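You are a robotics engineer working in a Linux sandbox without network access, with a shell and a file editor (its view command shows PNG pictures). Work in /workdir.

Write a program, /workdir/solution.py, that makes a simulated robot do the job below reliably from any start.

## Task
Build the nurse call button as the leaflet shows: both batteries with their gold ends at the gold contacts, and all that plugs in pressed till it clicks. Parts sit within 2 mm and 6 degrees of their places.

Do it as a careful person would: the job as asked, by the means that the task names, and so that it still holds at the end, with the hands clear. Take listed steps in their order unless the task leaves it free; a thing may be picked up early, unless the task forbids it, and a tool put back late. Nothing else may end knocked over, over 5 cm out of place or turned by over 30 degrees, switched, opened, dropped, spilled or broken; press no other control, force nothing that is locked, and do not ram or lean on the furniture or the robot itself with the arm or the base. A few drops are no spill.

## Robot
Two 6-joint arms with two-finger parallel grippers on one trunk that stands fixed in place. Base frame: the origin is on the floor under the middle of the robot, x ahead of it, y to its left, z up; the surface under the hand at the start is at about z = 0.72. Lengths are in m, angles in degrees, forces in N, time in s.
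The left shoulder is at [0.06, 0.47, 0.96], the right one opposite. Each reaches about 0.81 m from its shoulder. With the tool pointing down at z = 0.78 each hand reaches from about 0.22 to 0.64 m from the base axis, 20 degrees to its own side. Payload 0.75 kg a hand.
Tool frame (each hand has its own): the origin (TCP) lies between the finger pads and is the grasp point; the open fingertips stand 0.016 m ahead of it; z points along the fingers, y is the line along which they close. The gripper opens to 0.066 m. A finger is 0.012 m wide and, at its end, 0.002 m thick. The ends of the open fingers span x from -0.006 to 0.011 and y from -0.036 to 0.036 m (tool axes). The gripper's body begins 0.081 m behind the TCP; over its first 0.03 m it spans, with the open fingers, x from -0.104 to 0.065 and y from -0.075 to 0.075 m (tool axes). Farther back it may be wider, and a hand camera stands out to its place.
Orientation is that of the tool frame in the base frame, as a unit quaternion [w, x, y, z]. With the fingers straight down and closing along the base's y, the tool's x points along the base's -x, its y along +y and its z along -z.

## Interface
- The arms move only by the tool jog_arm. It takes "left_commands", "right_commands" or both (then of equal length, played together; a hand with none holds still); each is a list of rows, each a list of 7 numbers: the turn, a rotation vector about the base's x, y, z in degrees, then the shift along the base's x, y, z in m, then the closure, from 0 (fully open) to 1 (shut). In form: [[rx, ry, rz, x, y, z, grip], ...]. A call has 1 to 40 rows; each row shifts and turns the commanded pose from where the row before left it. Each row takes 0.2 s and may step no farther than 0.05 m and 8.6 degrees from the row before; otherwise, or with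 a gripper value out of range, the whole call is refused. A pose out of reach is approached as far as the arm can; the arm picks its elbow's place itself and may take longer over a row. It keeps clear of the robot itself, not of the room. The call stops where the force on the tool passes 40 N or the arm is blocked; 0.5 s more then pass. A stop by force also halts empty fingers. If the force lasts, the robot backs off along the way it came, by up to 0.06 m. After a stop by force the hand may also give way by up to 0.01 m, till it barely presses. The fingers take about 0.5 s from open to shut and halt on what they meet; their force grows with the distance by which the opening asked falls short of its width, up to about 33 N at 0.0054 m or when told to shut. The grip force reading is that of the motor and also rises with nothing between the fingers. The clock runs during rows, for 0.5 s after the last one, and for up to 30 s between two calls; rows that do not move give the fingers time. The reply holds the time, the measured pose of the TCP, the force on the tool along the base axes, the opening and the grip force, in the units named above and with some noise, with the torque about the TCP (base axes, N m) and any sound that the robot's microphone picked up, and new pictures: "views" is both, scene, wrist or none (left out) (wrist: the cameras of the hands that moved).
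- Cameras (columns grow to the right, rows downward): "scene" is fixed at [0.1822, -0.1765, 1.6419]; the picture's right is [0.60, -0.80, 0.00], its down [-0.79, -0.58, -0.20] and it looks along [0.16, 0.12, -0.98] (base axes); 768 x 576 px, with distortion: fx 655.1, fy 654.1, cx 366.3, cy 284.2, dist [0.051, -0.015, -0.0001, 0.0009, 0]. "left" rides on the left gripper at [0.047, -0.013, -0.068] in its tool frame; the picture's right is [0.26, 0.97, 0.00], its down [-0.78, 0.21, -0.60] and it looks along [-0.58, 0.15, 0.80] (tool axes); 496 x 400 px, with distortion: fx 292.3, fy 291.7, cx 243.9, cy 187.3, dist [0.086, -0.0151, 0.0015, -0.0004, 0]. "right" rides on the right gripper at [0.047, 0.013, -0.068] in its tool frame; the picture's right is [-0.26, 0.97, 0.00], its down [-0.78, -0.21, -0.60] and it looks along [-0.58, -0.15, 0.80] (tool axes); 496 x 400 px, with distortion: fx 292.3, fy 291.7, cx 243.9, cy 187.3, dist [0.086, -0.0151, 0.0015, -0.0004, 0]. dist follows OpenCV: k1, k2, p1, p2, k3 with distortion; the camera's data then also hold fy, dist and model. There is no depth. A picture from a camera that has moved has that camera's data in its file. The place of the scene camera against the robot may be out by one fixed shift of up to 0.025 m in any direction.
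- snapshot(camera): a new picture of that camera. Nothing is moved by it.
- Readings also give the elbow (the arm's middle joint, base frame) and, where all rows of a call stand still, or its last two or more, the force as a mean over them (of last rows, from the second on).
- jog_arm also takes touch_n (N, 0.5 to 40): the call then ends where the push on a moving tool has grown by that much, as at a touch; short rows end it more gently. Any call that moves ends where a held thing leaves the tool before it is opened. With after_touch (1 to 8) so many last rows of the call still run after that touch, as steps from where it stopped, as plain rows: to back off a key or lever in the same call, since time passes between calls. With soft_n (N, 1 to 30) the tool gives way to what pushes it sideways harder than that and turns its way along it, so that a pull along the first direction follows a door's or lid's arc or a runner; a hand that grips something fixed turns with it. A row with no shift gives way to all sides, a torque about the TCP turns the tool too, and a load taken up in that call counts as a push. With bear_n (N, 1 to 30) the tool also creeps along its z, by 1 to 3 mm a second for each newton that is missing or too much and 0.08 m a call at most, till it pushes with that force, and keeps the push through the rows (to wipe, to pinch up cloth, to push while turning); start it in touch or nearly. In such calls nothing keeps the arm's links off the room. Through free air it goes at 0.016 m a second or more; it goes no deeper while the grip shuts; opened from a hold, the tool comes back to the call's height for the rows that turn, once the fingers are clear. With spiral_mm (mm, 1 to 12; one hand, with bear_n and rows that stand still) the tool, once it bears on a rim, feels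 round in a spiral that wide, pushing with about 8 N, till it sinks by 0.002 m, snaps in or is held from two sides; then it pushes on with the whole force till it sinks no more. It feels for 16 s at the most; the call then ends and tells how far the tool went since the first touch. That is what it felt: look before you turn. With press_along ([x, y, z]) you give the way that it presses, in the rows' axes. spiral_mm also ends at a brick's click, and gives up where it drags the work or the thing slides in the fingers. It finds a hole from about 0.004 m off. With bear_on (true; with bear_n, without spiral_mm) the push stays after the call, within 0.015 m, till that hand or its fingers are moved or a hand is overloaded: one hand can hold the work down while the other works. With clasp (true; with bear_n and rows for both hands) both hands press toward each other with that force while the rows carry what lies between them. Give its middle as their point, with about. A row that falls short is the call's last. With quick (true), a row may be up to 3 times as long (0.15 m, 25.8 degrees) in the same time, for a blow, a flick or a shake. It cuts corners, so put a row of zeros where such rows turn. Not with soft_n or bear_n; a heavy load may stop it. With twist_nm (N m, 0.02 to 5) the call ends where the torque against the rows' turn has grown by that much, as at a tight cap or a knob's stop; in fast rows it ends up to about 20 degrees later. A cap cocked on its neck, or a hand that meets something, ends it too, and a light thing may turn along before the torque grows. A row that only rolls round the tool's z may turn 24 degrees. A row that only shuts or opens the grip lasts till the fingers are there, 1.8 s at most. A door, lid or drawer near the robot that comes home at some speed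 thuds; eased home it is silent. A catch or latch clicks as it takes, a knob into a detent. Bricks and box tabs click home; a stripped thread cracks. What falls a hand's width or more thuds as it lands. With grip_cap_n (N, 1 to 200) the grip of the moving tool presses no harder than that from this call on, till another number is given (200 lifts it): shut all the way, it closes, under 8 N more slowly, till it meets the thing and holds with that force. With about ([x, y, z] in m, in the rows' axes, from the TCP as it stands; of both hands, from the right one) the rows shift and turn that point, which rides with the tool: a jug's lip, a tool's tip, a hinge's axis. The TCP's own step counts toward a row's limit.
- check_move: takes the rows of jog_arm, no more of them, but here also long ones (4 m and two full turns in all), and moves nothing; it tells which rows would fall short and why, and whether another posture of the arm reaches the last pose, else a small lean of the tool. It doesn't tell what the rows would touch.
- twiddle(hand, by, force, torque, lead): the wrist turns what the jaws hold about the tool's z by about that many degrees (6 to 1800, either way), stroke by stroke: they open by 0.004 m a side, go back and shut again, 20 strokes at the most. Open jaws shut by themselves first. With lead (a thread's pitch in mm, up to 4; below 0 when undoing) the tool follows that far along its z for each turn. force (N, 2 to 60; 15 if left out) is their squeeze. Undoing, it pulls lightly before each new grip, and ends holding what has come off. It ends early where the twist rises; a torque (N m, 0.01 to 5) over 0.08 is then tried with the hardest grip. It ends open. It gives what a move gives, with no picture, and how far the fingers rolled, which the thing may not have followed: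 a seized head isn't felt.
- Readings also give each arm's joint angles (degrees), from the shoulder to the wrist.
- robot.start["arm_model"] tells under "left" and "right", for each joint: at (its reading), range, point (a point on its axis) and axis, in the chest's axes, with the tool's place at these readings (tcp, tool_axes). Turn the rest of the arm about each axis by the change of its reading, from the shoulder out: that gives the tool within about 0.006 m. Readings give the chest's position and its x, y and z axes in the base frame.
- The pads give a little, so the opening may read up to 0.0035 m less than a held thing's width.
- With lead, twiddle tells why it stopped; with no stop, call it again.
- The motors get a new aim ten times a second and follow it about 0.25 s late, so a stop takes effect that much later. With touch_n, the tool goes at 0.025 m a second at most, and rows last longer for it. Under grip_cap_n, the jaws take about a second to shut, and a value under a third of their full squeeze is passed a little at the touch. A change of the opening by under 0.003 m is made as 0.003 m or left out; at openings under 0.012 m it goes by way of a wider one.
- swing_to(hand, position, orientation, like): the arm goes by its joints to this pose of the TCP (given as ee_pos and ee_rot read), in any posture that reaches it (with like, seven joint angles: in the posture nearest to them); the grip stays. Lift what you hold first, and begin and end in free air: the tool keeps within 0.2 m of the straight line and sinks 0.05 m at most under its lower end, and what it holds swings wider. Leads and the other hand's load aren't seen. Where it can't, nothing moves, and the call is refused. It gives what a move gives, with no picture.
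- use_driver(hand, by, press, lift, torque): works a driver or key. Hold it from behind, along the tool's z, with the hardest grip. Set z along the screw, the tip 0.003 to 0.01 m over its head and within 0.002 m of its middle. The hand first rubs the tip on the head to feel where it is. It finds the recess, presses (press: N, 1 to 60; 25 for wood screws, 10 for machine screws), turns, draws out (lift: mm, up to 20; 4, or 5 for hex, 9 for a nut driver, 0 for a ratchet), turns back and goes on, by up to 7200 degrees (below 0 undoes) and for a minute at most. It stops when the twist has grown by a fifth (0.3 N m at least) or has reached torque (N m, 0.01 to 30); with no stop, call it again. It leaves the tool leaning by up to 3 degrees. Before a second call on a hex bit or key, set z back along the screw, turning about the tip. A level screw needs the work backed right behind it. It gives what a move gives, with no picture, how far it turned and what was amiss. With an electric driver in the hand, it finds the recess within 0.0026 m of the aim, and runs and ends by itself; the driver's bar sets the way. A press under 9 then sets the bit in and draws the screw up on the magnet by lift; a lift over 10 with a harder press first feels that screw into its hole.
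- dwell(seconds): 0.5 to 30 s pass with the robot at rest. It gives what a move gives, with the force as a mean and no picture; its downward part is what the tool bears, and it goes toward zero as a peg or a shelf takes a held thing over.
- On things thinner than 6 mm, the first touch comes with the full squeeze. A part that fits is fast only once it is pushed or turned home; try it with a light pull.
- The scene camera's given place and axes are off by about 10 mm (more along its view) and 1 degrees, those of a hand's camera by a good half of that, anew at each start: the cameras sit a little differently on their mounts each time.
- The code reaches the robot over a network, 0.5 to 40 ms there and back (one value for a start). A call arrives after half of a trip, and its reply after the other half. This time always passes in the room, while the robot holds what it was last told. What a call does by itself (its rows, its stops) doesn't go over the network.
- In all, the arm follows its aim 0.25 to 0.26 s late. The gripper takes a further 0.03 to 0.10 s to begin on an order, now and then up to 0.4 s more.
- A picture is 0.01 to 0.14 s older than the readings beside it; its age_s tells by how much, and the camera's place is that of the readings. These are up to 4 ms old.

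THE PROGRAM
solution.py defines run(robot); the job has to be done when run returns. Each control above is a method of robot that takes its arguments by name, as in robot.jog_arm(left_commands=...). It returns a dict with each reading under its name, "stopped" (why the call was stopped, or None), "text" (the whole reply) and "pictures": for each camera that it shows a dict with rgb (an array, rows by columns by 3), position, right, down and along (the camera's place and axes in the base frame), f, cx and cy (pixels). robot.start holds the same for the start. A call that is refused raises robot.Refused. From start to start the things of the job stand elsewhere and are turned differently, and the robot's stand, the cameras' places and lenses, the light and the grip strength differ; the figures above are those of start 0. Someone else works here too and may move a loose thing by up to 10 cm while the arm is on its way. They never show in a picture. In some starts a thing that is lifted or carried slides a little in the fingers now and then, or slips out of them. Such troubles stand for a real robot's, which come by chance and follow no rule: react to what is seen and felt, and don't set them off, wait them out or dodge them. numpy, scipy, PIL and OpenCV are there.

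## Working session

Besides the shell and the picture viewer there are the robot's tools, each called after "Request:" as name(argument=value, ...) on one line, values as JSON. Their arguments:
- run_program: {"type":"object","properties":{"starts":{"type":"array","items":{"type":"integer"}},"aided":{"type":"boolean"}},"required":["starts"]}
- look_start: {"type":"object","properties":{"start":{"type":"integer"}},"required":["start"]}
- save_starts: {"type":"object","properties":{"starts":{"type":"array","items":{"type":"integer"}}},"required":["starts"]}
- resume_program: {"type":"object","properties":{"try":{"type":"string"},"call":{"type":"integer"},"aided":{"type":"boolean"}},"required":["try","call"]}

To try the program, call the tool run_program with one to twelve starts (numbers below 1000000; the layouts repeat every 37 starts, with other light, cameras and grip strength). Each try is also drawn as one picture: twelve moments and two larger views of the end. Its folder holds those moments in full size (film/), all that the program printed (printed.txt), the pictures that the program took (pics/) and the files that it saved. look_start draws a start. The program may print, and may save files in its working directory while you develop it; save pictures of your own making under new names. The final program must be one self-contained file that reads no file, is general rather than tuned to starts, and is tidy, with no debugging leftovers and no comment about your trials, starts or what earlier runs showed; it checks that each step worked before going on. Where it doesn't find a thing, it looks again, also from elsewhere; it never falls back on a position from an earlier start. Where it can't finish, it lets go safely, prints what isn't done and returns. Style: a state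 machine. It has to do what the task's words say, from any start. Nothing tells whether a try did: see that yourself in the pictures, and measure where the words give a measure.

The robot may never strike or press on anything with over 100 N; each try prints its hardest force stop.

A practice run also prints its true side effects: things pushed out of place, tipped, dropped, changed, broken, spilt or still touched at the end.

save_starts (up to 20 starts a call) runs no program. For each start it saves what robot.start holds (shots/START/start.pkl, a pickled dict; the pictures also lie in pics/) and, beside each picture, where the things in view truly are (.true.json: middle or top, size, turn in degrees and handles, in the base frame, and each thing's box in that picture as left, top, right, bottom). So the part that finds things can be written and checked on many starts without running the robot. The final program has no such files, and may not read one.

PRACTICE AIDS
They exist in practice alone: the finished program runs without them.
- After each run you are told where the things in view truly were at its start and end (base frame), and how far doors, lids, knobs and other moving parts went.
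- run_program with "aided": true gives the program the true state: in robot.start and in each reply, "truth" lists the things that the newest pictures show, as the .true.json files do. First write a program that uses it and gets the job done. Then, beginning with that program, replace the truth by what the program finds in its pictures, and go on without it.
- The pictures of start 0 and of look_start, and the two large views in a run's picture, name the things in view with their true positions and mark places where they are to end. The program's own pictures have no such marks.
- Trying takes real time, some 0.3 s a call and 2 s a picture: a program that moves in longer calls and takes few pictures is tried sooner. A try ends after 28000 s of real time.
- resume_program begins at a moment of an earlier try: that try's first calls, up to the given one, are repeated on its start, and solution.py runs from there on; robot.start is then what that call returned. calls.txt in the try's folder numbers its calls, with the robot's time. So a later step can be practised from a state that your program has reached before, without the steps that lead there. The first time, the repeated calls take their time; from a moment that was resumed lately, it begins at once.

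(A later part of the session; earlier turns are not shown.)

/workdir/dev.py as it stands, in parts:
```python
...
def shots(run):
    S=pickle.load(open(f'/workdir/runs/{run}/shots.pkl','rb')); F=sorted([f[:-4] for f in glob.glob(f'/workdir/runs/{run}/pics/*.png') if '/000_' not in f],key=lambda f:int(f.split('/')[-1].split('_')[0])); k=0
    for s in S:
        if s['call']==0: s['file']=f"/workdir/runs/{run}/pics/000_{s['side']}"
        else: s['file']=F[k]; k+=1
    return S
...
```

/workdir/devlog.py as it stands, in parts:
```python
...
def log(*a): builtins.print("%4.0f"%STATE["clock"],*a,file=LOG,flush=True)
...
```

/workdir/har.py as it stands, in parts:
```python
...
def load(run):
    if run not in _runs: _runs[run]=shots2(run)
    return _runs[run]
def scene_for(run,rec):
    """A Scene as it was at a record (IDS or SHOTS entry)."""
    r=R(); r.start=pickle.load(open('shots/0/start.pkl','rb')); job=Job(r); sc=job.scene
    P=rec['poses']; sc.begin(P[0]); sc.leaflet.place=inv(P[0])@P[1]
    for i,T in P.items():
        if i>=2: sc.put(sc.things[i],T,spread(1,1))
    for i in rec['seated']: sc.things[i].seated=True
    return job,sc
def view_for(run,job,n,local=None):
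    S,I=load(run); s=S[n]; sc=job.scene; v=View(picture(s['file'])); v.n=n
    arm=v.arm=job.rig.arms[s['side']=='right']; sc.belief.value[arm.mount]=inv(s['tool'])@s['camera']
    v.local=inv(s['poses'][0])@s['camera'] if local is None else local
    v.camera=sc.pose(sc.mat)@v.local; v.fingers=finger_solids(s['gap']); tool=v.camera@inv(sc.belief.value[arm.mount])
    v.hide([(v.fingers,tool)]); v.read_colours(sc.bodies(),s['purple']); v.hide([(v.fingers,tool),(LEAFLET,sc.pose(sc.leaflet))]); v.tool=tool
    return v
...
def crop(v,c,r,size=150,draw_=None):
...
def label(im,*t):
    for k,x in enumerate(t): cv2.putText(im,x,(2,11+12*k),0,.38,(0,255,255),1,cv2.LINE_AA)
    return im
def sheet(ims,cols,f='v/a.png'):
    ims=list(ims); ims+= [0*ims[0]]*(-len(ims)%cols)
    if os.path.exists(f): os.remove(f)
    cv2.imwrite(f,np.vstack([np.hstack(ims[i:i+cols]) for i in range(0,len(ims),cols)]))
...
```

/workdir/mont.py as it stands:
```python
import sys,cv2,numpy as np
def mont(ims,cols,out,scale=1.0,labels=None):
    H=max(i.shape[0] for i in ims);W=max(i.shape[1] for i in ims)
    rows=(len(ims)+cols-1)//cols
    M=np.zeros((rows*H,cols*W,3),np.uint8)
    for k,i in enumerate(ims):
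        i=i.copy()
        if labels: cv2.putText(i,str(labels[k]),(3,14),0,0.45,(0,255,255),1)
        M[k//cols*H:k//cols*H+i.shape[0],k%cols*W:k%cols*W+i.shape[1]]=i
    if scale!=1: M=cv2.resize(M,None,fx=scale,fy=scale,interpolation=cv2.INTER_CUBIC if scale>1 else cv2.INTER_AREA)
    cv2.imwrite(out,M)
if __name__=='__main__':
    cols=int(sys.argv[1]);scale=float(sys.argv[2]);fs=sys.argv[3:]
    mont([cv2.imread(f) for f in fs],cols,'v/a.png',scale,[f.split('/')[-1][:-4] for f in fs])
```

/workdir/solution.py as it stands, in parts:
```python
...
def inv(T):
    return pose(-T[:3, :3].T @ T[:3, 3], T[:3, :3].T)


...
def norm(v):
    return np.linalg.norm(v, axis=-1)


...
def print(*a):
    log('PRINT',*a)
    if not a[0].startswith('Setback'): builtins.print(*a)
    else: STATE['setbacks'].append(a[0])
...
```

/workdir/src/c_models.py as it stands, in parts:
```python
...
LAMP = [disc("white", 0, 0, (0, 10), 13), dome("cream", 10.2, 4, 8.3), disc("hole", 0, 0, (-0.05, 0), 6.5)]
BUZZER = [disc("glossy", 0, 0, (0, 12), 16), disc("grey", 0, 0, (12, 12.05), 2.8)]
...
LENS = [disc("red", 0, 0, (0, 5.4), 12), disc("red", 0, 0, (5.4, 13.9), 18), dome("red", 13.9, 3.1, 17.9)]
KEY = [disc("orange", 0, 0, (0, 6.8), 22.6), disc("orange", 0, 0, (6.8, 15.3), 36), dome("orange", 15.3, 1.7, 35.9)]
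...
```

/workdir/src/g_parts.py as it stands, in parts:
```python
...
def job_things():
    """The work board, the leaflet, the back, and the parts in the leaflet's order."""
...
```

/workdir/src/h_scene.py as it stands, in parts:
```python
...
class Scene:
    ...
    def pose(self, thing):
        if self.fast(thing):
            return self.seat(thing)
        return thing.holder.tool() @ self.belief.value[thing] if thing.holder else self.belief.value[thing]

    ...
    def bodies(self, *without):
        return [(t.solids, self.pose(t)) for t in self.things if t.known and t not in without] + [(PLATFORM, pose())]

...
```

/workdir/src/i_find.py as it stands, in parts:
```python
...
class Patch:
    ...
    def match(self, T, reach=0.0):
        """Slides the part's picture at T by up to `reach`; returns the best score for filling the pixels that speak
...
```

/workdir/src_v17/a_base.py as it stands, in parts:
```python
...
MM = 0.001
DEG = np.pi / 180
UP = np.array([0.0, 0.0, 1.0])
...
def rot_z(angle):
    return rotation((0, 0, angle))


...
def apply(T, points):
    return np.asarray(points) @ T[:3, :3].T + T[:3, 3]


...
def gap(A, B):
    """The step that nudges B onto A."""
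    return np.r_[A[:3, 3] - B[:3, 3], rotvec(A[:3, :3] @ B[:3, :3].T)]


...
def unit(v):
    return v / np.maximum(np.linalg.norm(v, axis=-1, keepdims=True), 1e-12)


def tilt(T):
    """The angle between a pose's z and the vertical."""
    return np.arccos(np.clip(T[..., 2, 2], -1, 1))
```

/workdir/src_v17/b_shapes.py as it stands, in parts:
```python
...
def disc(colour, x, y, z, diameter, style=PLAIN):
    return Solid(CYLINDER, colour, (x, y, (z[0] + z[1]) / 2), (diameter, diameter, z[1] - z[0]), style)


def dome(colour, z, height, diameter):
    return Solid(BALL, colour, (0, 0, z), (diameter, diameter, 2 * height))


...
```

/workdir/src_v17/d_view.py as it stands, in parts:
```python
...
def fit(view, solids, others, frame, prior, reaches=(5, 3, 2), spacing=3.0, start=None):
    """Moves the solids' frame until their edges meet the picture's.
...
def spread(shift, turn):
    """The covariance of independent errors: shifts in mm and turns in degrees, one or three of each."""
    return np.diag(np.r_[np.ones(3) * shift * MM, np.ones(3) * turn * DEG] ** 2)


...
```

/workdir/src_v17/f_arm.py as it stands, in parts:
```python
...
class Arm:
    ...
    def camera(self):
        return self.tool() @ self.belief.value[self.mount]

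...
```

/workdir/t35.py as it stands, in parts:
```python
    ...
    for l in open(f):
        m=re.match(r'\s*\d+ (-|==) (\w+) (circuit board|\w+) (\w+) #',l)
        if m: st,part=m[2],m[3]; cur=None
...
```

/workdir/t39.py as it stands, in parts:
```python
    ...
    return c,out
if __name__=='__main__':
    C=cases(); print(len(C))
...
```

```bash
cd /workdir && grep -l "spiral\|bear_n" -r --include=*.py . | head; grep -l "spiral" runs/*/calls.txt | head; ls; cat build.sh; tail -25 devlog.py; ls runs | tr '\n' ' '
```

```text
./runs/010_start13/solution.py
__pycache__
an1.py
an2.py
an3.py
build.sh
cal1.pkl
cal1.py
cal2.py
cal3.pkl
cal3.py
cal4.pkl
cal4.py
cal5.py
col.pkl
crop.py
dev.py
devlog.py
dims.py
e1.py
e2.py
e3.py
e4.py
e5.py
e6.py
ed.py
exp1.py
exp2.py
exp3.py
har.py
kin.py
lib0.py
lib1.py
mont.py
parts.pkl
pics
plot.py
probe1.py
probe2.py
probe3.py
probe4.py
probe5.py
rect.py
replay.py
runs
shots
sm.py
solution.py
src
src_v14
src_v16
src_v17
start0
t.py
t10.pkl
t10.py
t10b.pkl
t10b.py
t11.py
t12.py
t13.py
t14.py
t15.py
t16.py
t17.py
t18.sh
t19.py
t2.py
t20.py
t21.py
t22.py
t23.py
t24.py
t25.py
t26.py
t27.py
t28.py
t28_a.pkl
t28_b.pkl
t28_old.pkl
t28c.pkl
t29.py
t3.py
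t30.pkl
t30.py
t31.py
t32.py
t33.py
t34.py
t35.pkl
t35.py
t36.py
t37.py
t38.py
t39.pkl
t39.py
t4.py
t40.py
t41.py
t5.py
t6.py
t7.py
t8.py
t9.py
tl.py
truth.py
v
#!/bin/bash
cd /workdir; cat src/[a-y]_*.py devlog.py "$@" > solution.py; python -m py_compile solution.py && echo built
def story(pl):
    if not pl.steps: return '--'
    o=[]
    for k in range(len(pl.steps)):
        tb,h,p=pl.steps[k]
        if tb.choice[h,p] is None: o.append('held'); continue
        arm,g,T,play=pl.step(k); a=norm(rotvec(play))/DEG
        o.append((arm.side[0]+'w%.0f:'%(g.width/MM) if k%2==0 else '>')+'%d'%round(lean(T@g.tool@play)/DEG)+('~%d'%round(a) if a>1 else '')+('t%d'%round(tilt(T)/DEG) if k%2 and tilt(T)>2*DEG else '')+' '*(k%2))
    return ''.join(o)+'cost %.1f'%pl.cost
_plan=Plan.__init__
def plan_(self,*a):
    t=time.process_time(); _plan(self,*a); log('   plan',story(self),'%.1fs'%(time.process_time()-t))
Plan.__init__=plan_
def wrap(name):
    f=getattr(Job,name)
    def g(self):
        p=self.part; log('==' if name in('next_part','finish') else '-',name,p and p.name,self.arm.side,'#%d'%STATE['calls'],'cpu %.0f'%time.process_time(),vs_truth(self.scene,p) if p and p.known and name in('decide','deliver') else '',np.array(self.offset())/(MM,MM,DEG,DEG) if name=='decide' else '',g6(self.scene.belief.value[p]@self.grip.tool@pose(FINGERTIP),pose(FINGERTIP)) if p and p.holder else ''); return f(self)
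    setattr(Job,name,g)
for n in 'get_ready find_board survey next_part search examine decide plan pick deliver put_away set_down approach straighten inspect insert press check recover finish'.split(): wrap(n)
def dump():
    pickle.dump((SHOTS,IDS),open('shots.pkl','wb')); m='calls %d pics %d real %.0f cpu %.0f setbacks %d'%(STATE['calls'],len(SHOTS),time.time()-STATE['t0'],time.process_time(),len(STATE['setbacks'])); log(m); builtins.print(m)
def run(robot):
    try: Job(robot).run()
    except Exception: log(traceback.format_exc()); builtins.print('CRASH',traceback.format_exc()[-300:])
    dump()
003_start0 004_start0 005_start0 005_start13 005_start24 005_start33 006_start27 006_start32 006_start7 007_start0 007_start11 007_start29 007_start7 008_start13 008_start31 008_start8 009_start13 009_start31 010_start13 011_start13 012_start7 013_start1 013_start11 013_start15 013_start25 013_start26 013_start29 013_start32 013_start33 014_start0 014_start10 014_start4 015_start1 015_start11 015_start15 015_start20 015_start25 015_start26 015_start29 015_start30 015_start32 015_start33 015_start6 015_start7 016_start1 016_start11 016_start15 016_start20 016_start25 016_start26 016_start29 016_start30 016_start32 016_start33 016_start6 016_start7 017_start1 017_start20 018_start1 019_start1 019_start20 020_start1 021_start1 022_start1 022_start31 023_start1 023_start31 024_start1 025_start1 026_start1 026_start31 027_start10 027_start4 028_start10 028_start4 029_start1 029_start11 029_start12 029_start15 029_start25 029_start26 029_start29 029_start32 029_start33 029_start7 
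```

```bash
cd /workdir && sed -n 120,142p runs/029_start25/calls.txt | cut -c1-150; grep -n "insert lamp" runs/029_start{29,26,32,15}/log.txt | head -20 | cut -c1-90
```

```text
120 318.3 s snapshot
121 321.8 s jog_arm
122 321.8 s snapshot
123 323.5 s jog_arm
124 323.5 s snapshot
125 324.7 s jog_arm
126 325.6 s jog_arm
127 326.6 s jog_arm
128 327.5 s jog_arm
129 328.4 s jog_arm
130 329.4 s jog_arm
131 330.3 s jog_arm
132 331.6 s jog_arm
133 332.9 s jog_arm
134 334.3 s jog_arm
135 335.6 s jog_arm
136 337.0 s jog_arm
137 338.0 s jog_arm
138 338.0 s snapshot
139 341.2 s jog_arm
140 343.1 s jog_arm
141 344.2 s jog_arm
142 344.3 s snapshot
runs/029_start29/log.txt:222: 290 - insert lamp left #112 cpu 126   [-0.5  0.4 -0.3] [ 0.4
runs/029_start29/log.txt:237: 306 - insert lamp left #128 cpu 127   [-0.7  0.5 -0.1] [ 0.7
runs/029_start26/log.txt:281: 412 - insert lamp left #154 cpu 155   [4.7 0.2 1.8] [ -0.8 -
runs/029_start26/log.txt:298: 431 - insert lamp left #172 cpu 156   [  9.8  -0.6 -12.5] [-
runs/029_start26/log.txt:314: 450 - insert lamp left #190 cpu 157   [  9.4  -0.5 -11.4] [-
runs/029_start26/log.txt:333: 473 - insert lamp left #205 cpu 161   [  9.5  -0.5 -11.4] [-
runs/029_start26/log.txt:352: 490 - insert lamp left #219 cpu 165   [  9.2  -0.2 -11.1] [-
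runs/029_start26/log.txt:407: 564 - insert lamp left #259 cpu 176   [-0.3  0.2  1.6] [ 0.3
runs/029_start26/log.txt:422: 579 - insert lamp left #275 cpu 177   [-0.1  0.   0.5] [-0. 
runs/029_start26/log.txt:438: 595 - insert lamp left #291 cpu 177   [-0.6  0.1 -3.2] [-0.1
runs/029_start26/log.txt:454: 610 - insert lamp left #307 cpu 179   [ 12.4  -0.8 -13.1] [-
runs/029_start26/log.txt:504: 668 - insert lamp left #343 cpu 189   [-1.2  0.4  1.5] [ 1.4
runs/029_start26/log.txt:519: 680 - insert lamp left #355 cpu 190   [-0.7  0.2  0.2] [ 1.2
runs/029_start32/log.txt:213: 280 - insert lamp left #127 cpu 107   [-1.2  0.3  1.5] [0.3 
runs/029_start32/log.txt:232: 293 - insert lamp left #141 cpu 108   [-1.5  0.4  1.9] [0.3 
runs/029_start32/log.txt:251: 306 - insert lamp left #155 cpu 110   [-1.1  0.4  1.1] [ 0.5
runs/029_start32/log.txt:267: 324 - insert lamp left #173 cpu 110   [ 0.9  0.1 -2.3] [ 0.5
runs/029_start32/log.txt:284: 343 - insert lamp left #191 cpu 112   [ 1.7 -0.1 -3.9] [ 0.5
runs/029_start32/log.txt:341: 418 - insert lamp left #226 cpu 125   [-0.2  0.3  0.7] [ 0.5
runs/029_start32/log.txt:358: 429 - insert lamp left #237 cpu 127   [-0.6  0.5  1.7] [ 0.5
```

```bash
cd /workdir && cat > sp1.py <<'E'
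import numpy as np
def run(robot):
    s=robot.start; g=1-0.006/0.066; side='left'
    def show(r,tag):
        print(tag,r['clock'],np.round((np.array(r[side+'_ee_pos'])-s[side+'_ee_pos'])*1000,1),r[side+'_force'],r[side+'_finger_gap'],r.get('stopped'),r.get('heard'),[(t['name'],t['centre'],t['tilt']) for t in r.get('truth') or [] if 'lamp' in t['name'] and 'sig' in t['name']])
    r=robot.jog_arm(views='wrist',left_commands=[[0,0,0,OFFX,OFFY,-0.002,g],[0,0,0,0,0,0,g]]); show(r,'off')
    r=robot.jog_arm(views='wrist',left_commands=[[0,0,0,0,0,0,g]]*3,bear_n=16,spiral_mm=4,press_along=[0,0,-1]); show(r,'spiral'); print(r['text'][:600])
    r=robot.jog_arm(views='wrist',left_commands=[[0,0,0,0,0,0,.6]]*3+[[0,0,0,0,0,.01,.6]]*4); show(r,'up')
OFFX,OFFY=0.003,0.002
E
cp sp1.py solution.py
```

```text
(no output)
```

Request:
resume_program(try="029_start25", call=130, aided=true)

```text
start 25: the program ran to its end; ended at 342 s after 3 calls; force stops 0; side effects: none; picture: runs/030_start25/film.png
truly, at the start (base frame, m): circuit board middle [0.385, 0.173, 0.741], turned -45.0 degrees; signal lamp middle [0.288, 0.056, 0.736], turned 139.0 degrees; round buzzer middle [0.338, 0.044, 0.735], turned 126.0 degrees; push switch middle [0.411, 0.015, 0.736], turned 81.0 degrees; radio module middle [0.293, -0.06, 0.726], turned -89.0 degrees; battery cell middle [0.681, -0.135, 0.736], turned 168.0 degrees; battery cell middle [0.545, -0.124, 0.736], turned -94.0 degrees; call unit cover middle [0.407, -0.067, 0.742], turned -45.0 degrees; round call key middle [0.443, -0.211, 0.733], turned 3.0 degrees; lamp lens middle [0.565, -0.296, 0.737], turned -146.0 degrees; purple work board middle [0.456, -0.018, 0.728], turned -45.0 degrees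; call unit back middle [0.491, 0.018, 0.739], turned -45.0 degrees; call button leaflet middle [0.628, 0.146, 0.853], turned -45.0 degrees
truly, at the end (base frame, m): circuit board middle [0.47, 0.039, 0.743], turned -45.0 degrees; signal lamp middle [0.446, 0.064, 0.748], turned -176.0 degrees; round buzzer middle [0.463, 0.047, 0.747], turned -8.0 degrees; push switch middle [0.411, 0.015, 0.736], turned 81.0 degrees; radio module middle [0.293, -0.06, 0.726], turned -89.0 degrees; battery cell middle [0.681, -0.134, 0.736], turned 168.0 degrees; battery cell middle [0.544, -0.124, 0.736], turned -94.0 degrees; call unit cover middle [0.442, -0.097, 0.742], turned -45.0 degrees; round call key middle [0.442, -0.211, 0.733], turned 4.0 degrees; lamp lens middle [0.565, -0.296, 0.737], turned -146.0 degrees; call unit back middle [0.491, 0.018, 0.739], turned -45.0 degrees; purple work board middle [0.456, -0.018, 0.728], turned -45.0 degrees; call button leaflet middle [0.628, 0.146, 0.853], turned -45.0 degrees; plaster box middle [0.513, -0.074, 0.526], turned -45.0 degrees
off 330.3 [1.7 1.4 0.2] [2.9, -3.0, -0.8] 0.0121 None None [('signal lamp', [0.447, 0.066, 0.756], 2)]
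spiral 340.0 [-0.3 -0.8 -8.6] [-1.7, 1.7, 1.5] 0.0121 stopped in row 3 (left hand): it sank and bears again, or is held from two sides; the commanded pose is now the measured one snap [('signal lamp', [0.446, 0.064, 0.748], 2)]
clock: 340.0
left_ee_pos: [0.4449, 0.059, 0.758]
left_ee_rot: [0.1, 0.533, 0.84, -0.002]
left_force: [-1.7, 1.7, 1.5]
left_mean force: [0.75, -1.06, 9.19]
left_wrist_torque: [-0.1, -0.04, 0.06]
left_finger_gap: 0.0121
left_gripper_force: 33.3
left_joint angles: [47.9, 49.8, 0.0, 71.2, -3.8, 48.0, -14.7]
left_elbow: [0.2391, 0.272, 1.1082]
right_ee_pos: [0.2642, -0.466, 0.957]
right_ee_rot: [0.017, -0.012, 1.0, 0.007]
right_force: [1.1, 1.2, -0.2]
right_mean force: [0.72, 0.59, -0.49]
right_wrist_torque: [0.05, 0.02, -0.08]
right_finger_gap: 0.066
right_gripper_force: 0.1
right_joint angles: [0
up 342.1 [-3.   2.7 18. ] [0.2, 0.3, -4.7] 0.026 None None [('signal lamp', [0.446, 0.064, 0.748], 0)]
```

```bash
cd /workdir && cat > sp2.py <<'E'
import numpy as np
from scipy.spatial.transform import Rotation as Ro
def run(robot):
    s=robot.start; side=SIDE; g=1-(WIDTH-.007)/0.066; P0=np.array(s[side+'_ee_pos']); Q=lambda r:Ro.from_quat(np.roll(r[side+'_ee_rot'],-1))
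    def tr(r,n):
        return [(np.round(np.array(t['centre'])*1000).astype(int).tolist(),t['tilt']) for t in r.get('truth') or [] if n in t['name']]
    def show(r,tag):
        print(tag,r['clock'],np.round((np.array(r[side+'_ee_pos'])-P0)*1000,1),np.round(np.degrees((Q(r)*Q(s).inv()).as_rotvec()),1),r.get(side+'_mean force'),(r.get('stopped') or '')[28:90],r.get('heard'),tr(r,NAME),tr(r,'circuit')[:1] if tag=='spiral' else '')
    def jog(rows,views='none',**k): return robot.jog_arm(views=views,**{side+'_commands':[[*map(float,x),g] for x in rows]},**k)
    r=s
    for off in OFFS:
        goal=P0+np.array([*off,0])/1000
        for i in range(7):
            e=goal-r[side+'_ee_pos']; w=np.degrees((Q(s)*Q(r).inv()).as_rotvec())
            if np.linalg.norm(e)<.0008: break
            r=jog([[*(w*.7),*(e*.9)],[0]*6])
        r=jog([[0]*6],'wrist'); show(r,'at')
        r=jog([[0]*6]*3,'wrist',bear_n=BEAR,spiral_mm=SP,press_along=[0,0,-1]); show(r,'spiral')
        if r.get('heard'): return
        r=jog([[0,0,0,0,0,.004]]*4+[[0]*6])
SIDE,WIDTH,NAME,BEAR,SP='left',.013,'signal lamp',6,4
OFFS=[(2.5,0),(0,2.5),(-2.5,0),(0,-2.5),(2.5,2.5),(-2.5,-2.5),(2.5,-2.5),(-2.5,2.5)]
E
cp sp2.py solution.py
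```

```text
(no output)
```

Request:
resume_program(try="029_start25", call=130, aided=true)

```text
start 25: the program ran to its end; ended at 534 s after 76 calls; force stops 0; side effects: nc lamp is still touched; picture: runs/031_start25/film.png
truly, at the start (base frame, m): circuit board middle [0.385, 0.173, 0.741], turned -45.0 degrees; signal lamp middle [0.288, 0.056, 0.736], turned 139.0 degrees; round buzzer middle [0.338, 0.044, 0.735], turned 126.0 degrees; push switch middle [0.411, 0.015, 0.736], turned 81.0 degrees; radio module middle [0.293, -0.06, 0.726], turned -89.0 degrees; battery cell middle [0.681, -0.135, 0.736], turned 168.0 degrees; battery cell middle [0.545, -0.124, 0.736], turned -94.0 degrees; call unit cover middle [0.407, -0.067, 0.742], turned -45.0 degrees; round call key middle [0.443, -0.211, 0.733], turned 3.0 degrees; lamp lens middle [0.565, -0.296, 0.737], turned -146.0 degrees; purple work board middle [0.456, -0.018, 0.728], turned -45.0 degrees; call unit back middle [0.491, 0.018, 0.739], turned -45.0 degrees; call button leaflet middle [0.628, 0.146, 0.853], turned -45.0 degrees
truly, at the end (base frame, m): circuit board middle [0.47, 0.038, 0.747], turned -47.0 degrees; signal lamp middle [0.434, 0.077, 0.754], turned 172.0 degrees; round buzzer middle [0.462, 0.046, 0.75], turned -9.0 degrees; push switch middle [0.411, 0.015, 0.736], turned 81.0 degrees; radio module middle [0.293, -0.06, 0.726], turned -89.0 degrees; battery cell middle [0.681, -0.134, 0.736], turned 168.0 degrees; battery cell middle [0.544, -0.124, 0.736], turned -94.0 degrees; call unit cover middle [0.442, -0.098, 0.742], turned -45.0 degrees; round call key middle [0.442, -0.212, 0.732], turned 5.0 degrees; lamp lens middle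 [0.565, -0.297, 0.737], turned -146.0 degrees; call unit back middle [0.492, 0.017, 0.739], turned -45.0 degrees; purple work board middle [0.456, -0.018, 0.728], turned -45.0 degrees; call button leaflet middle [0.628, 0.146, 0.853], turned -45.0 degrees; plaster box middle [0.513, -0.074, 0.526], turned -45.0 degrees
at 336.6 [ 2.7  1.1 -0.9] [0.1 0.2 0. ] [-3.34, 4.26, 2.12]  None [([448, 66, 755], 1)] 
spiral 353.9 [-1.3 -1.1 -5.5] [-1.7 -1.8  0.3] [0.03, 0.59, 8.3]  None [([445, 64, 750], 4)] [([470, 39, 743], 0)]
at 362.7 [ 0.   5.3 -3.1] [0.3 0.2 0. ] [3.43, -4.02, 1.64]  None [([445, 70, 753], 10)] 
spiral 380.2 [ 0.7  4.8 -4.6] [1.  0.8 0.5] [-1.84, 1.92, 8.89]  None [([445, 70, 752], 17)] [([471, 37, 743], 0)]
at 388.9 [-3.8  0.6  0.7] [-0.1  0.2  0.2] [1.66, -2.12, -2.44]  None [([441, 66, 757], 18)] 
spiral 407.1 [-3.   0.  -5.9] [-3.3 -3.   0.2] [0.3, 0.55, 8.08]  None [([443, 65, 751], 23)] [([469, 38, 743], 0)]
at 415.9 [ 0.3 -1.7 -2.1] [0.3 0.1 0.1] [3.75, -2.19, 0.95]  None [([445, 63, 755], 20)] 
spiral 433.4 [-1.  -1.1 -6.1] [-1.3 -1.5 -0.2] [-0.46, 2.61, 8.73]  None [([444, 64, 751], 22)] [([470, 37, 743], 0)]
at 438.4 [ 2.6  2.4 -0.2] [-0.   0.1 -0.2] [-8.14, 8.27, 1.89]  None [([447, 67, 757], 20)] 
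spiral 454.6 [-6.8  9.6 -5.9] [-1.9 -1.5 -0.2] [-0.17, 0.0, 8.43]  None [([439, 75, 751], 22)] [([470, 38, 743], 0)]
at 463.4 [-4.  -1.5 -2.7] [ 0.4  0.3 -0.1] [1.8, -2.28, -2.26]  None [([440, 64, 754], 19)] 
spiral 480.2 [-11.3   3.9  -9.2] [-1.2 -1.3  0.1] [-0.34, 0.06, 8.24] : it sank and bears again, or is held from two sides; the comm None [([434, 70, 748], 15)] [([470, 37, 744], 2)]
at 488.9 [ 2.8 -1.5 -3.2] [ 0.2 -0.1  0. ] [3.43, -2.55, -0.44]  None [([447, 64, 754], 13)] 
spiral 506.7 [-0.2 -1.4 -7.2] [-1.  -1.4 -0.2] [0.8, -0.24, 8.32]  None [([445, 64, 750], 12)] [([470, 38, 743], 0)]
at 515.5 [-1.5  1.7  0.7] [-0.1 -0.5  0.1] [3.06, -2.3, 1.41]  None [([443, 67, 758], 11)] 
spiral 532.0 [ -7.9   8.9 -10. ] [-1.1 -0.9 -0.3] [-0.3, 0.07, 8.34] : it sank and bears again, or is held from two sides; the comm None [([437, 74, 748], 18)] [([470, 39, 752], 11)]
```

```bash
cd /workdir && export OMP_NUM_THREADS=1 OPENBLAS_NUM_THREADS=1 && cat > t42.py <<'E'
from dev import *
import re
from collections import defaultdict
TH=job_things(); NM=[t.name for t in TH]; D=defaultdict(list)
for f in sorted(glob.glob('runs/0[1-9]*/log.txt')):
    run=f.split('/')[1]
    if run<(sys.argv[1] if len(sys.argv)>1 else '014') or not os.path.exists(f'runs/{run}/shots.pkl'): continue
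    S,I=pickle.load(open(f'runs/{run}/shots.pkl','rb')); st=None; fresh=False
    for l in open(f):
        m=re.match(r'\s*\d+ (-|==) (\w+) (circuit board|\w+) (\w+) #',l)
        if m:
            st,part=m[2],m[3]
            if st=='pick': fresh=True
        m=re.match(r'\s*\d+\s+v(\d+) (circuit board|\w+) ok',l)
        if m and st=='insert' and fresh and m[2]==part and part not in('battery',):
            fresh=False; s=S[int(m[1])]; i=NM.index(part); p=TH[i]; h=TH.index(p.host)
            if part not in s['truth'] or p.host.name not in s['truth']: continue
            t=s['truth'][part][0]; b=s['truth'][p.host.name][0]; yaw=s['truth']['back'][0]['yaw']
            H=s['poses'][h]; U=s['poses'][2]; ztrue={'circuit board':.739,'cover':.734,'back':.729}[p.host.name]
            Ht=pose((*b['centre'][:2],ztrue),rot_z(b['yaw']*DEG))
            e=apply(inv(H),apply(s['poses'][i],p.centre))-apply(inv(Ht),t['centre']); e=H[:3,:3]@e
            tool=s['tool']; x=unit(tool[:3,0]*(1,1,0)); y=np.cross(x,UP); ray=unit(apply(s['poses'][i],p.centre)-s['camera'][:3,3])
            if norm(e)<.006: D[part].append((e@x/MM,e@y/MM,e[2]/MM,ray@x/-ray[2],run,t['tilt']))
for k,v in D.items():
    a=np.array([x[:4] for x in v]); print(k,len(a),'x y z slope: mean',a.mean(0).round(2).tolist(),'sd',a.std(0).round(2).tolist(),'corr xz %.2f'%np.corrcoef(a[:,0],a[:,2])[0,1])
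print([(x[4][:3]+x[4][9:],*np.round(x[:3],1).tolist()) for x in D['lamp']])
E
python t42.py
```

```text
circuit board 35 x y z slope: mean [-0.08, 0.06, -0.07, -0.18] sd [0.58, 0.43, 0.81, 0.31] corr xz 0.48
buzzer 25 x y z slope: mean [-0.83, 0.0, -2.06, -0.36] sd [0.53, 0.46, 0.87, 0.24] corr xz 0.64
lamp 32 x y z slope: mean [-0.28, 0.19, -1.54, -0.45] sd [1.27, 1.18, 2.15, 0.25] corr xz 0.20
radio 22 x y z slope: mean [0.4, -0.08, -0.46, -0.51] sd [1.22, 0.73, 1.57, 0.82] corr xz 0.66
switch 12 x y z slope: mean [-0.07, 0.1, -0.51, -0.26] sd [0.69, 0.63, 0.84, 0.14] corr xz 0.40
cover 13 x y z slope: mean [-0.58, -0.45, -1.06, -0.32] sd [1.11, 0.9, 1.02, 0.28] corr xz 0.43
lens 19 x y z slope: mean [-0.72, -0.18, -2.49, -0.34] sd [0.62, 0.54, 1.24, 0.19] corr xz -0.26
key 12 x y z slope: mean [-0.12, 0.14, -1.09, -0.33] sd [0.41, 0.57, 0.57, 0.25] corr xz -0.07
[('0140', -0.6, 0.6, -2.9), ('01410', 0.0, -0.9, 0.9), ('0144', 0.5, -0.8, -0.1), ('0161', -0.8, -1.4, -3.6), ('01615', -2.3, -0.3, -3.2), ('01620', -0.6, 0.0, -2.0), ('01625', -0.8, 0.9, -2.2), ('01626', -0.4, 0.5, -2.7), ('01626', -1.3, -0.4, -2.2), ('01629', 1.5, 0.8, -2.5), ('01630', -0.8, -0.8, -2.2), ('01632', -0.6, 0.2, -0.5), ('01633', -0.3, -0.5, -1.2), ('0166', -0.2, 0.3, -2.0), ('0167', 0.8, -1.1, -4.6), ('0291', 1.6, 0.5, 2.1), ('02911', -0.5, -0.5, -3.4), ('02912', 0.2, 0.5, -1.3), ('02915', -1.0, 0.3, -2.0), ('02925', -0.2, 0.7, -1.6), ('02925', 0.6, -0.6, 2.7), ('02925', 0.1, -0.5, -1.2), ('02925', -0.7, 2.3, 5.1), ('02925', 0.0, 1.2, 2.6), ('02926', 1.8, -0.8, -0.5), ('02926', -4.1, -0.6, -1.6), ('02926', -1.5, 3.7, -3.6), ('02929', -0.3, 0.3, -2.4), ('02932', -1.2, 0.1, -3.5), ('02932', 2.7, 3.7, -3.3), ('02933', -1.9, -0.2, -4.2), ('0297', 1.3, -1.0, -2.0)]
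```

```bash
cd /workdir && export OMP_NUM_THREADS=1 OPENBLAS_NUM_THREADS=1 && cat src/d_view.py | sed -n '95,204p'; cat > t43.py <<'E'
from har import *
import re
TH=job_things(); NM=[t.name for t in TH]
def cases(parts,first='014'):
    out=[]
    for f in sorted(glob.glob('runs/0[1-9]*/log.txt')):
        run=f.split('/')[1]
        if run<first or not os.path.exists(f'runs/{run}/shots.pkl'): continue
        S,I=load(run); st=None; fresh=False
        for l in open(f):
            m=re.match(r'\s*\d+ (-|==) (\w+) (circuit board|\w+) (\w+) #',l)
            if m:
                st,part=m[2],m[3]
                if st=='pick': fresh=True
            m=re.match(r'\s*\d+\s+v(\d+) (circuit board|\w+) ok',l)
            if m and st in('insert','approach') and fresh and m[2]==part and part in parts:
                fresh=st=='approach'; n=int(m[1]); s=S[n]; i=NM.index(part); p=TH[i]; h=TH.index(p.host)
                if part not in s['truth'] or p.host.name not in s['truth']: continue
                t=s['truth'][part][0]; b=s['truth'][p.host.name][0]
                if t['tilt']>4 or b['tilt']>0: continue
                H=s['poses'][h]; Ht=pose((*b['centre'][:2],{'circuit board':.739,'cover':.734,'back':.729}[p.host.name]),rot_z(b['yaw']*DEG))
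                c=apply(H@inv(Ht),t['centre']); T=s['poses'][i].copy(); T[:3,3]=c-T[:3,:3]@p.centre
                if norm(T[:3,3]-s['poses'][i][:3,3])<.005: out.append((run,n,i,T))
    return out
if __name__=='__main__':
    ims=[]
    for part in sys.argv[1:]:
        C=cases([part])
        for run,n,i,T in C[3::len(C)//4][:4]:
            s=load(run)[0][n]; job,sc=scene_for(run,s); v=view_for(run,job,n); p=sc.things[i]
            ims.append(label(crop(v,apply(T,p.centre),p.radius*1.1,330,((p.solids,T),[(v.fingers,v.tool)])),run))
    sheet(ims,4)
E
python t43.py lamp buzzer lens
```

```text
        found = [np.zeros((0, 9))]
        for solids, T in targets:
            for number, solid in enumerate(solids):
                if solid.style != MUTE:
                    frame = T @ solid.frame
                    far = max(norm(frame[:3, 3] - eye), 0.07)
                    p, t = outline(solid, apply(inv(T), eye), spacing * far / view.focal[0])
                    found.append(np.c_[apply(frame, p * solid.half), unit(t * solid.half) @ frame[:3, :3].T,
                                       np.tile((solid.paint, solid.style, number), (len(p), 1))])
        found = np.vstack(found)
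        found = found[view.shows(view.project(found[:, :3]), 4) & ((found[:, :3] - eye) @ view.camera[:3, 2] > 0.02)]
        X, tangent, (own, style, number) = found[:, :3], found[:, 3:6], found[:, 6:].astype(int).T
        ray, far = unit(X - eye), norm(X - eye)
        across = unit(np.cross(ray, tangent)) / view.focal[0] * np.where(style == DRAWN, 2, 1.2)[:, None]
        depth, paint, _ = cast(targets + others, eye, unit(np.vstack([ray - across, ray + across])))
        depth, paint = depth.reshape(2, -1), paint.reshape(2, -1)
        keep = (depth.max(0) > far - np.where(style == HOLLOW, 9, 1.5) * MM) & (depth.min(0) < far + 4 * MM)
        keep &= (paint >= 0).all(0) & (norm(np.cross(ray, tangent)) > 0.25)
        keep &= np.where(style == DRAWN, paint[0] == paint[1],
                         (paint == own).any(0) & ((paint[0] != paint[1]) | (style == SHINY)))
        step = LOG_COLOUR[np.where(style == DRAWN, own, paint[1])] - LOG_COLOUR[paint[0]]
        outward = np.where(style == DRAWN, 0, np.sign(depth[1].clip(0, 9) - depth[0].clip(0, 9)))
        self.points, self.step, self.style, self.solid = X[keep], step[keep], style[keep], number[keep]
        self.outward = (outward * (paint[0] != paint[1]))[keep]
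        self.pixels = view.project(self.points)
        normal = unit(view.project(self.points + 1e-4 * tangent[keep]) - self.pixels)[:, ::-1] * (1, -1)
        beside = view.project(self.points + 0.1 * across[keep]) - self.pixels
        self.normals = normal * np.sign((normal * beside).sum(1))[:, None]

    def search(self, view, reach):
        """Looks along each normal for the expected step or line; returns its offset in pixels and its strength."""
        k = 2 if reach <= 6 else 1
        offsets = np.arange(-reach - 3, reach + 3.01, 1 / k)
        line = self.pixels[:, None] + offsets[:, None] * self.normals[:, None]
        drawn, shiny = (self.style == DRAWN)[:, None], (self.style == SHINY)[:, None]
        side = (self.normals[:, ::-1] * (1, -1) * np.where(shiny, 1.5, 0.7))[:, None]
        strips = np.array([view.sample(line + side * step) for step in range(-2, 3)])
        profile = strips.mean(0)
        logs = np.log(profile + 12)
        weight = self.step - 0.6 * self.step.mean(1, keepdims=True)
        weight /= np.maximum((weight * self.step).sum(1, keepdims=True), 0.04)
        level = (logs * weight[:, None]).sum(2)
        ridge = level - np.maximum(np.roll(level, 2 * k, 1), np.roll(level, -2 * k, 1))
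        rise = np.where(drawn, ridge, np.roll(level, -k, 1) - np.roll(level, k, 1))
        along = norm(np.log((strips[3] + strips[4] + 24) / (strips[0] + strips[1] + 24)))
        contrast = 2.4 * norm(np.roll(logs, -k, 1) - np.roll(logs, k, 1)) - 1.2 * along - 0.03
        rise = np.where(shiny, np.minimum(contrast, 0.8), np.minimum(rise, 1.5))
        rise[~view.shows(line, 0) | (np.abs(offsets) > reach)] = 0
        best = np.argmax(rise * (1 - 0.5 * (offsets / (reach + 1)) ** 2), 1)
        best = np.clip(best, 3 * k, len(offsets) - 1 - 3 * k)
        rows = np.arange(len(best))
        near = best[:, None] + np.arange(-2 * k, 2 * k + 1)
        colours = profile[rows[:, None], near]
        slope = (np.diff(colours, axis=1) * unit(colours[:, -1] - colours[:, 0])[:, None]).sum(2)
        bright = (colours[:, 1:] + colours[:, :-1]).sum(2)
        peak = np.where(drawn, bright - bright.min(1, keepdims=True), slope)
        peak = np.maximum(peak - 0.4 * peak.max(1, keepdims=True), 0) + 1e-9
        return (peak * (offsets[near][:, 1:] - 0.5 / k)).sum(1) / peak.sum(1), rise[rows, best]


class Fit:
    """A fitted frame and what the picture alone says of it, rated by how strong the edge is at each expected point
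    and by how many pixels it misses that point."""

    def __init__(self, frame, information=np.zeros((6, 6)), strengths=np.zeros(0), misses=np.zeros(0)):
        self.frame, self.information = frame, information
        self.agreement = (np.clip((strengths - 0.08) / 0.15, 0, 1) * (2.5 * np.exp(-(misses / 1.2) ** 2) - 1) - 0.5).sum()
        strengths = strengths * (np.abs(misses) < 1.2)
        self.found, self.expected = int((strengths > 0.15).sum()), len(strengths)
        self.support = self.found / max(self.expected, 1)
        self.merit = np.minimum(strengths, 0.7).sum() * self.support + 1e-6 * self.expected


def fit(view, solids, others, frame, prior, reaches=(5, 3, 2), spacing=3.0, start=None):
    """Moves the solids' frame until their edges meet the picture's.

    `prior` is the information matrix that ties the frame to where it was; the search begins at `start`. A seventh
    unknown takes up how much blur swells or shrinks the whole outline.
    """
    current = frame if start is None else start
    tie = np.diag(np.full(7, 1 / 0.2 ** 2))
    tie[:6, :6] = prior
    for reach in reaches:
        edges = Edges(view, [(solids, current)], others, spacing)
        X = edges.points
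        if len(X) < 8:
            return Fit(current)
        offset, strength = edges.search(view, reach)
        pull = ((view.project(X + 1e-5 * np.eye(3)[:, None]) - edges.pixels) * edges.normals).sum(2).T / 1e-5
        J = np.c_[pull, np.cross(X - current[:3, 3], pull), edges.outward]
        trust = np.clip((strength - 0.08) / 0.25, 0, 1) / (0.5 ** 2 * max(1, len(X) / 40))
        away, change = np.r_[gap(current, frame), 0], np.zeros(7)
        for scale in np.geomspace(reach * 1.2, max(0.8, reach * 0.25), 6):
            weight = trust / (1 + ((offset - J @ change) / scale) ** 2) ** 2
            H = (J.T * weight) @ J
            change = np.linalg.solve(H + tie, J.T @ (weight * offset) - tie @ away)
        current = nudge(current, change[:6])
    information = H[:6, :6] - np.outer(H[6, :6], H[6, :6]) / (H[6, 6] + tie[6, 6])
    return Fit(current, information, strength, offset - J @ change)


def spread(shift, turn):
    """The covariance of independent errors: shifts in mm and turns in degrees, one or three of each."""
    return np.diag(np.r_[np.ones(3) * shift * MM, np.ones(3) * turn * DEG] ** 2)


def tints(rgb):
    """Each pixel's brightness, red against green, and blue against yellow, as logarithms."""
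    mix = np.array([[1 / 3, 1 / 3, 1 / 3], [1, -1, 0], [-0.5, -0.5, 1]], np.float32)
    return np.log(cv2.GaussianBlur(rgb, (0, 0), 0.8) + 4) @ mix.T
```

View /workdir/v/a.png

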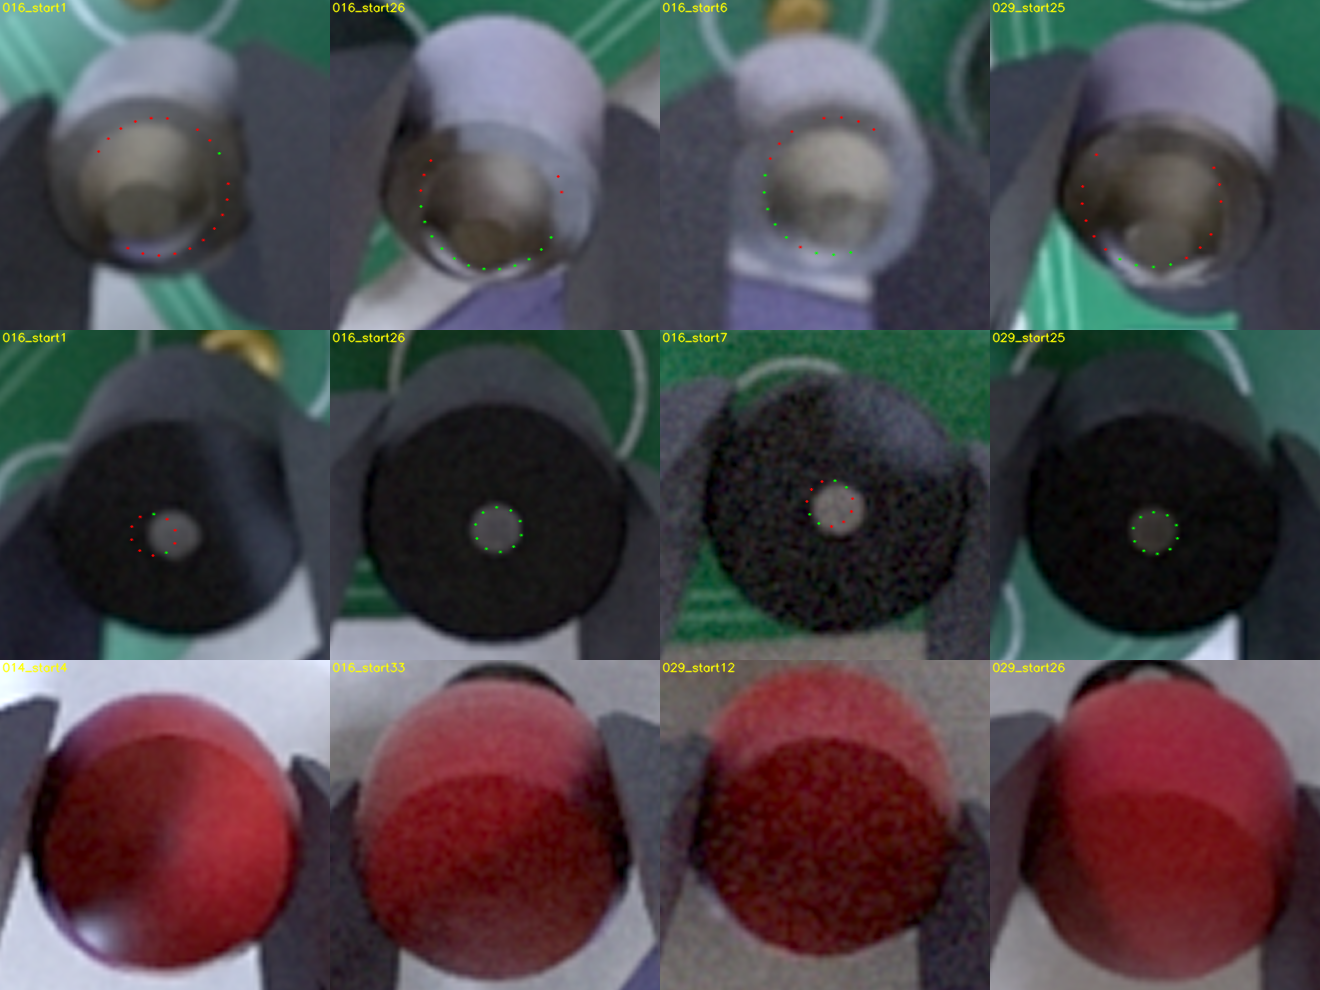

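```bash
cd /workdir && export OMP_NUM_THREADS=1 OPENBLAS_NUM_THREADS=1 && cat > t44.py <<'E'
from t43 import *
def prep(part):
    out=[]
    for run,n,i,T in cases([part]):
        s=load(run)[0][n]; job,sc=scene_for(run,s); v=view_for(run,job,n); p=sc.things[i]
        out.append((v,sc.bodies(p)+[(v.fingers,v.tool)],T,p,s['tool']))
    return out
def test(P,solids,tag):
    E=[]
    for v,others,T,p,tool in P:
        x=unit(tool[:3,0]*(1,1,0)); y=np.cross(x,UP); R=np.array([x,y,UP]); prior=np.linalg.inv(spread(2,1))
        r=fit(v,solids,others,T,prior,(5,3,2)); e=R@apply(r.frame-T,(0,0,0))/MM; ray=R@unit(apply(T,p.centre)-v.camera[:3,3]); up=unit(np.cross(ray,(0,1,0)))
        E.append((e@ray,e@up,e[1],r.support,r.found,*(R@gap(r.frame,T)[3:])[:2]/DEG))
    E=np.array(E); print('%-34s'%tag,len(E),'ray up y: med',np.median(E[:,:3],0).round(2).tolist(),'sd',E[:,:3].std(0).round(2).tolist(),'sup %.2f found %.0f'%tuple(E[:,3:5].mean(0)),'tilt',E[:,5:].mean(0).round(2).tolist())
if __name__=='__main__':
    P=prep('lamp')
    test(P,LAMP,'now')
    for d,h in ((13,10),(12.7,10),(12.4,10),(12.7,9.6),(13,9.5)):
        test(P,[disc("white",0,0,(0,h),d),dome("cream",10.2,4,8.3)],f'd{d} h{h} dome')
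        test(P,[disc("white",0,0,(0,h),d)],f'd{d} h{h}')
    P=prep('buzzer'); test(P,BUZZER,'now')
    for d,l,h in ((15.7,0,12),(15.4,0,12),(16,.3,11.7),(15.7,.3,11.7),(15.7,0,11.7),(15.7,.3,12)): test(P,[disc("glossy",0,0,(l,h),d),BUZZER[1]],f'd{d} {l} {h}')
    P=prep('lens'); test(P,LENS,'now')
    for d,l,h,dm in ((17.5,5.4,13.9,3.1),(17.2,5.4,13.9,3.1),(17.5,5.8,13.9,3.1),(17.5,5.4,13.4,3.6),(18,5.8,13,4)): test(P,[LENS[0],disc("red",0,0,(l,h),d),dome("red",h,dm,d-.1)],f'd{d} {l} {h}')
    P=prep('key'); test(P,KEY,'now')
    for d in (35.6,35.3): test(P,[KEY[0],disc("orange",0,0,(6.8,15.3),d),dome("orange",15.3,1.7,d-.1)],f'd{d}')
E
python t44.py
```

```text
now                                41 ray up y: med [1.71, 0.22, 0.17] sd [2.48, 0.47, 0.65] sup 0.67 found 26 tilt [0.0, -0.25]
d13 h10 dome                       41 ray up y: med [1.71, 0.22, 0.17] sd [2.48, 0.47, 0.65] sup 0.67 found 26 tilt [0.0, -0.25]
d13 h10                            41 ray up y: med [0.51, 0.24, -0.06] sd [2.53, 0.6, 0.77] sup 0.78 found 16 tilt [0.01, -0.19]
d12.7 h10 dome                     41 ray up y: med [1.32, 0.38, 0.06] sd [2.6, 0.48, 0.7] sup 0.66 found 26 tilt [0.04, -0.21]
d12.7 h10                          41 ray up y: med [-0.02, 0.34, -0.06] sd [2.44, 0.6, 0.75] sup 0.79 found 16 tilt [-0.03, -0.12]
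d12.4 h10 dome                     41 ray up y: med [0.73, 0.47, -0.06] sd [2.61, 0.5, 0.7] sup 0.67 found 26 tilt [0.06, -0.11]
d12.4 h10                          41 ray up y: med [-0.6, 0.43, -0.13] sd [2.57, 0.59, 0.74] sup 0.80 found 16 tilt [-0.04, -0.09]
d12.7 h9.6 dome                    41 ray up y: med [1.51, 0.35, -0.0] sd [2.53, 0.49, 0.69] sup 0.66 found 26 tilt [0.11, -0.21]
d12.7 h9.6                         41 ray up y: med [-0.04, 0.32, -0.12] sd [2.52, 0.58, 0.75] sup 0.80 found 16 tilt [-0.04, -0.09]
d13 h9.5 dome                      41 ray up y: med [1.75, 0.27, 0.08] sd [2.43, 0.48, 0.68] sup 0.66 found 26 tilt [0.07, -0.22]
d13 h9.5                           41 ray up y: med [0.18, 0.2, -0.09] sd [2.44, 0.59, 0.75] sup 0.80 found 16 tilt [-0.0, -0.15]
now                                47 ray up y: med [2.13, -0.1, -0.03] sd [1.01, 0.6, 0.55] sup 0.86 found 36 tilt [0.01, 0.29]
d15.7 0 12                         47 ray up y: med [0.84, -0.07, -0.0] sd [1.04, 0.59, 0.54] sup 0.87 found 36 tilt [0.01, 0.27]
d15.4 0 12                         47 ray up y: med [-0.49, -0.07, 0.11] sd [1.11, 0.59, 0.6] sup 0.87 found 36 tilt [0.02, 0.2]
d16 0.3 11.7                       47 ray up y: med [1.16, -0.12, -0.02] sd [0.82, 0.59, 0.56] sup 0.86 found 36 tilt [-0.01, 0.11]
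d15.7 0.3 11.7                     47 ray up y: med [-0.27, -0.11, 0.06] sd [0.85, 0.59, 0.6] sup 0.86 found 36 tilt [0.03, 0.1]
d15.7 0 11.7                       47 ray up y: med [0.04, -0.11, 0.06] sd [0.9, 0.57, 0.57] sup 0.87 found 36 tilt [0.04, 0.01]
d15.7 0.3 12                       47 ray up y: med [0.56, -0.08, 0.05] sd [0.97, 0.61, 0.57] sup 0.87 found 36 tilt [0.0, 0.36]
now                                18 ray up y: med [0.92, -0.41, -0.13] sd [1.33, 0.58, 0.62] sup 0.94 found 55 tilt [-0.18, -0.41]
d17.5 5.4 13.9                     18 ray up y: med [-1.0, -0.31, 0.01] sd [1.28, 0.56, 0.6] sup 0.95 found 57 tilt [-0.19, -0.27]
d17.2 5.4 13.9                     18 ray up y: med [-2.2, -0.3, -0.0] sd [1.23, 0.55, 0.64] sup 0.95 found 57 tilt [-0.18, -0.32]
d17.5 5.8 13.9                     18 ray up y: med [-1.31, -0.29, 0.05] sd [1.37, 0.56, 0.62] sup 0.94 found 56 tilt [-0.21, -0.4]
d17.5 5.4 13.4                     18 ray up y: med [-1.67, -0.4, 0.04] sd [1.34, 0.56, 0.62] sup 0.94 found 56 tilt [-0.17, -0.34]
d18 5.8 13                         18 ray up y: med [-0.72, -0.44, 0.02] sd [1.59, 0.57, 0.61] sup 0.91 found 52 tilt [-0.14, -0.39]
now                                20 ray up y: med [1.17, 0.0, 0.17] sd [0.5, 0.43, 0.56] sup 0.83 found 68 tilt [0.02, 0.03]
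d35.6                              20 ray up y: med [0.23, 0.01, 0.33] sd [0.53, 0.43, 0.54] sup 0.83 found 68 tilt [0.01, 0.01]
d35.3                              20 ray up y: med [-0.5, 0.02, 0.35] sd [0.55, 0.43, 0.53] sup 0.83 found 68 tilt [0.01, -0.02]
```

```bash
cd /workdir && export OMP_NUM_THREADS=1 OPENBLAS_NUM_THREADS=1 && cat > t45.py <<'E'
from t44 import *
P=prep('lamp'); ims=[]
for v,others,T,p,tool in P[1::3][:12]:
    r=fit(v,LAMP,others,T,np.linalg.inv(spread(2,1)),(5,3,2)); ray=unit(apply(T,p.centre)-v.camera[:3,3])
    ims.append(label(crop(v,apply(T,p.centre),p.radius*1.1,240,((LAMP,r.frame),others)),'%.1f'%((r.frame-T)[:3,3]@ray/MM)))
L=[]
for run in RUNS:
    if run<'013' or not os.path.exists(f'runs/{run}/shots.pkl'): continue
    S,I=load(run)
    for r in I:
        if r['part']==NM.index('lamp') and r['merit'] and r['merit']>1.3 and abs(tilt(r['pose'])/DEG-90)<3 and len(r['views'])==1:
            job,sc=scene_for(run,r); v=view_for(run,job,*r['views'][0]); p=sc.things[r['part']]; c=apply(r['pose'],p.centre)
            if norm(c-v.camera[:3,3])<.14: L.append(label(crop(v,c,p.radius*1.1,240,((LAMP,r['pose']),sc.bodies(p))),run)); break
    if len(L)==6: break
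sheet(ims+L,6)
E
python t45.py
```

```text
(no output)
```

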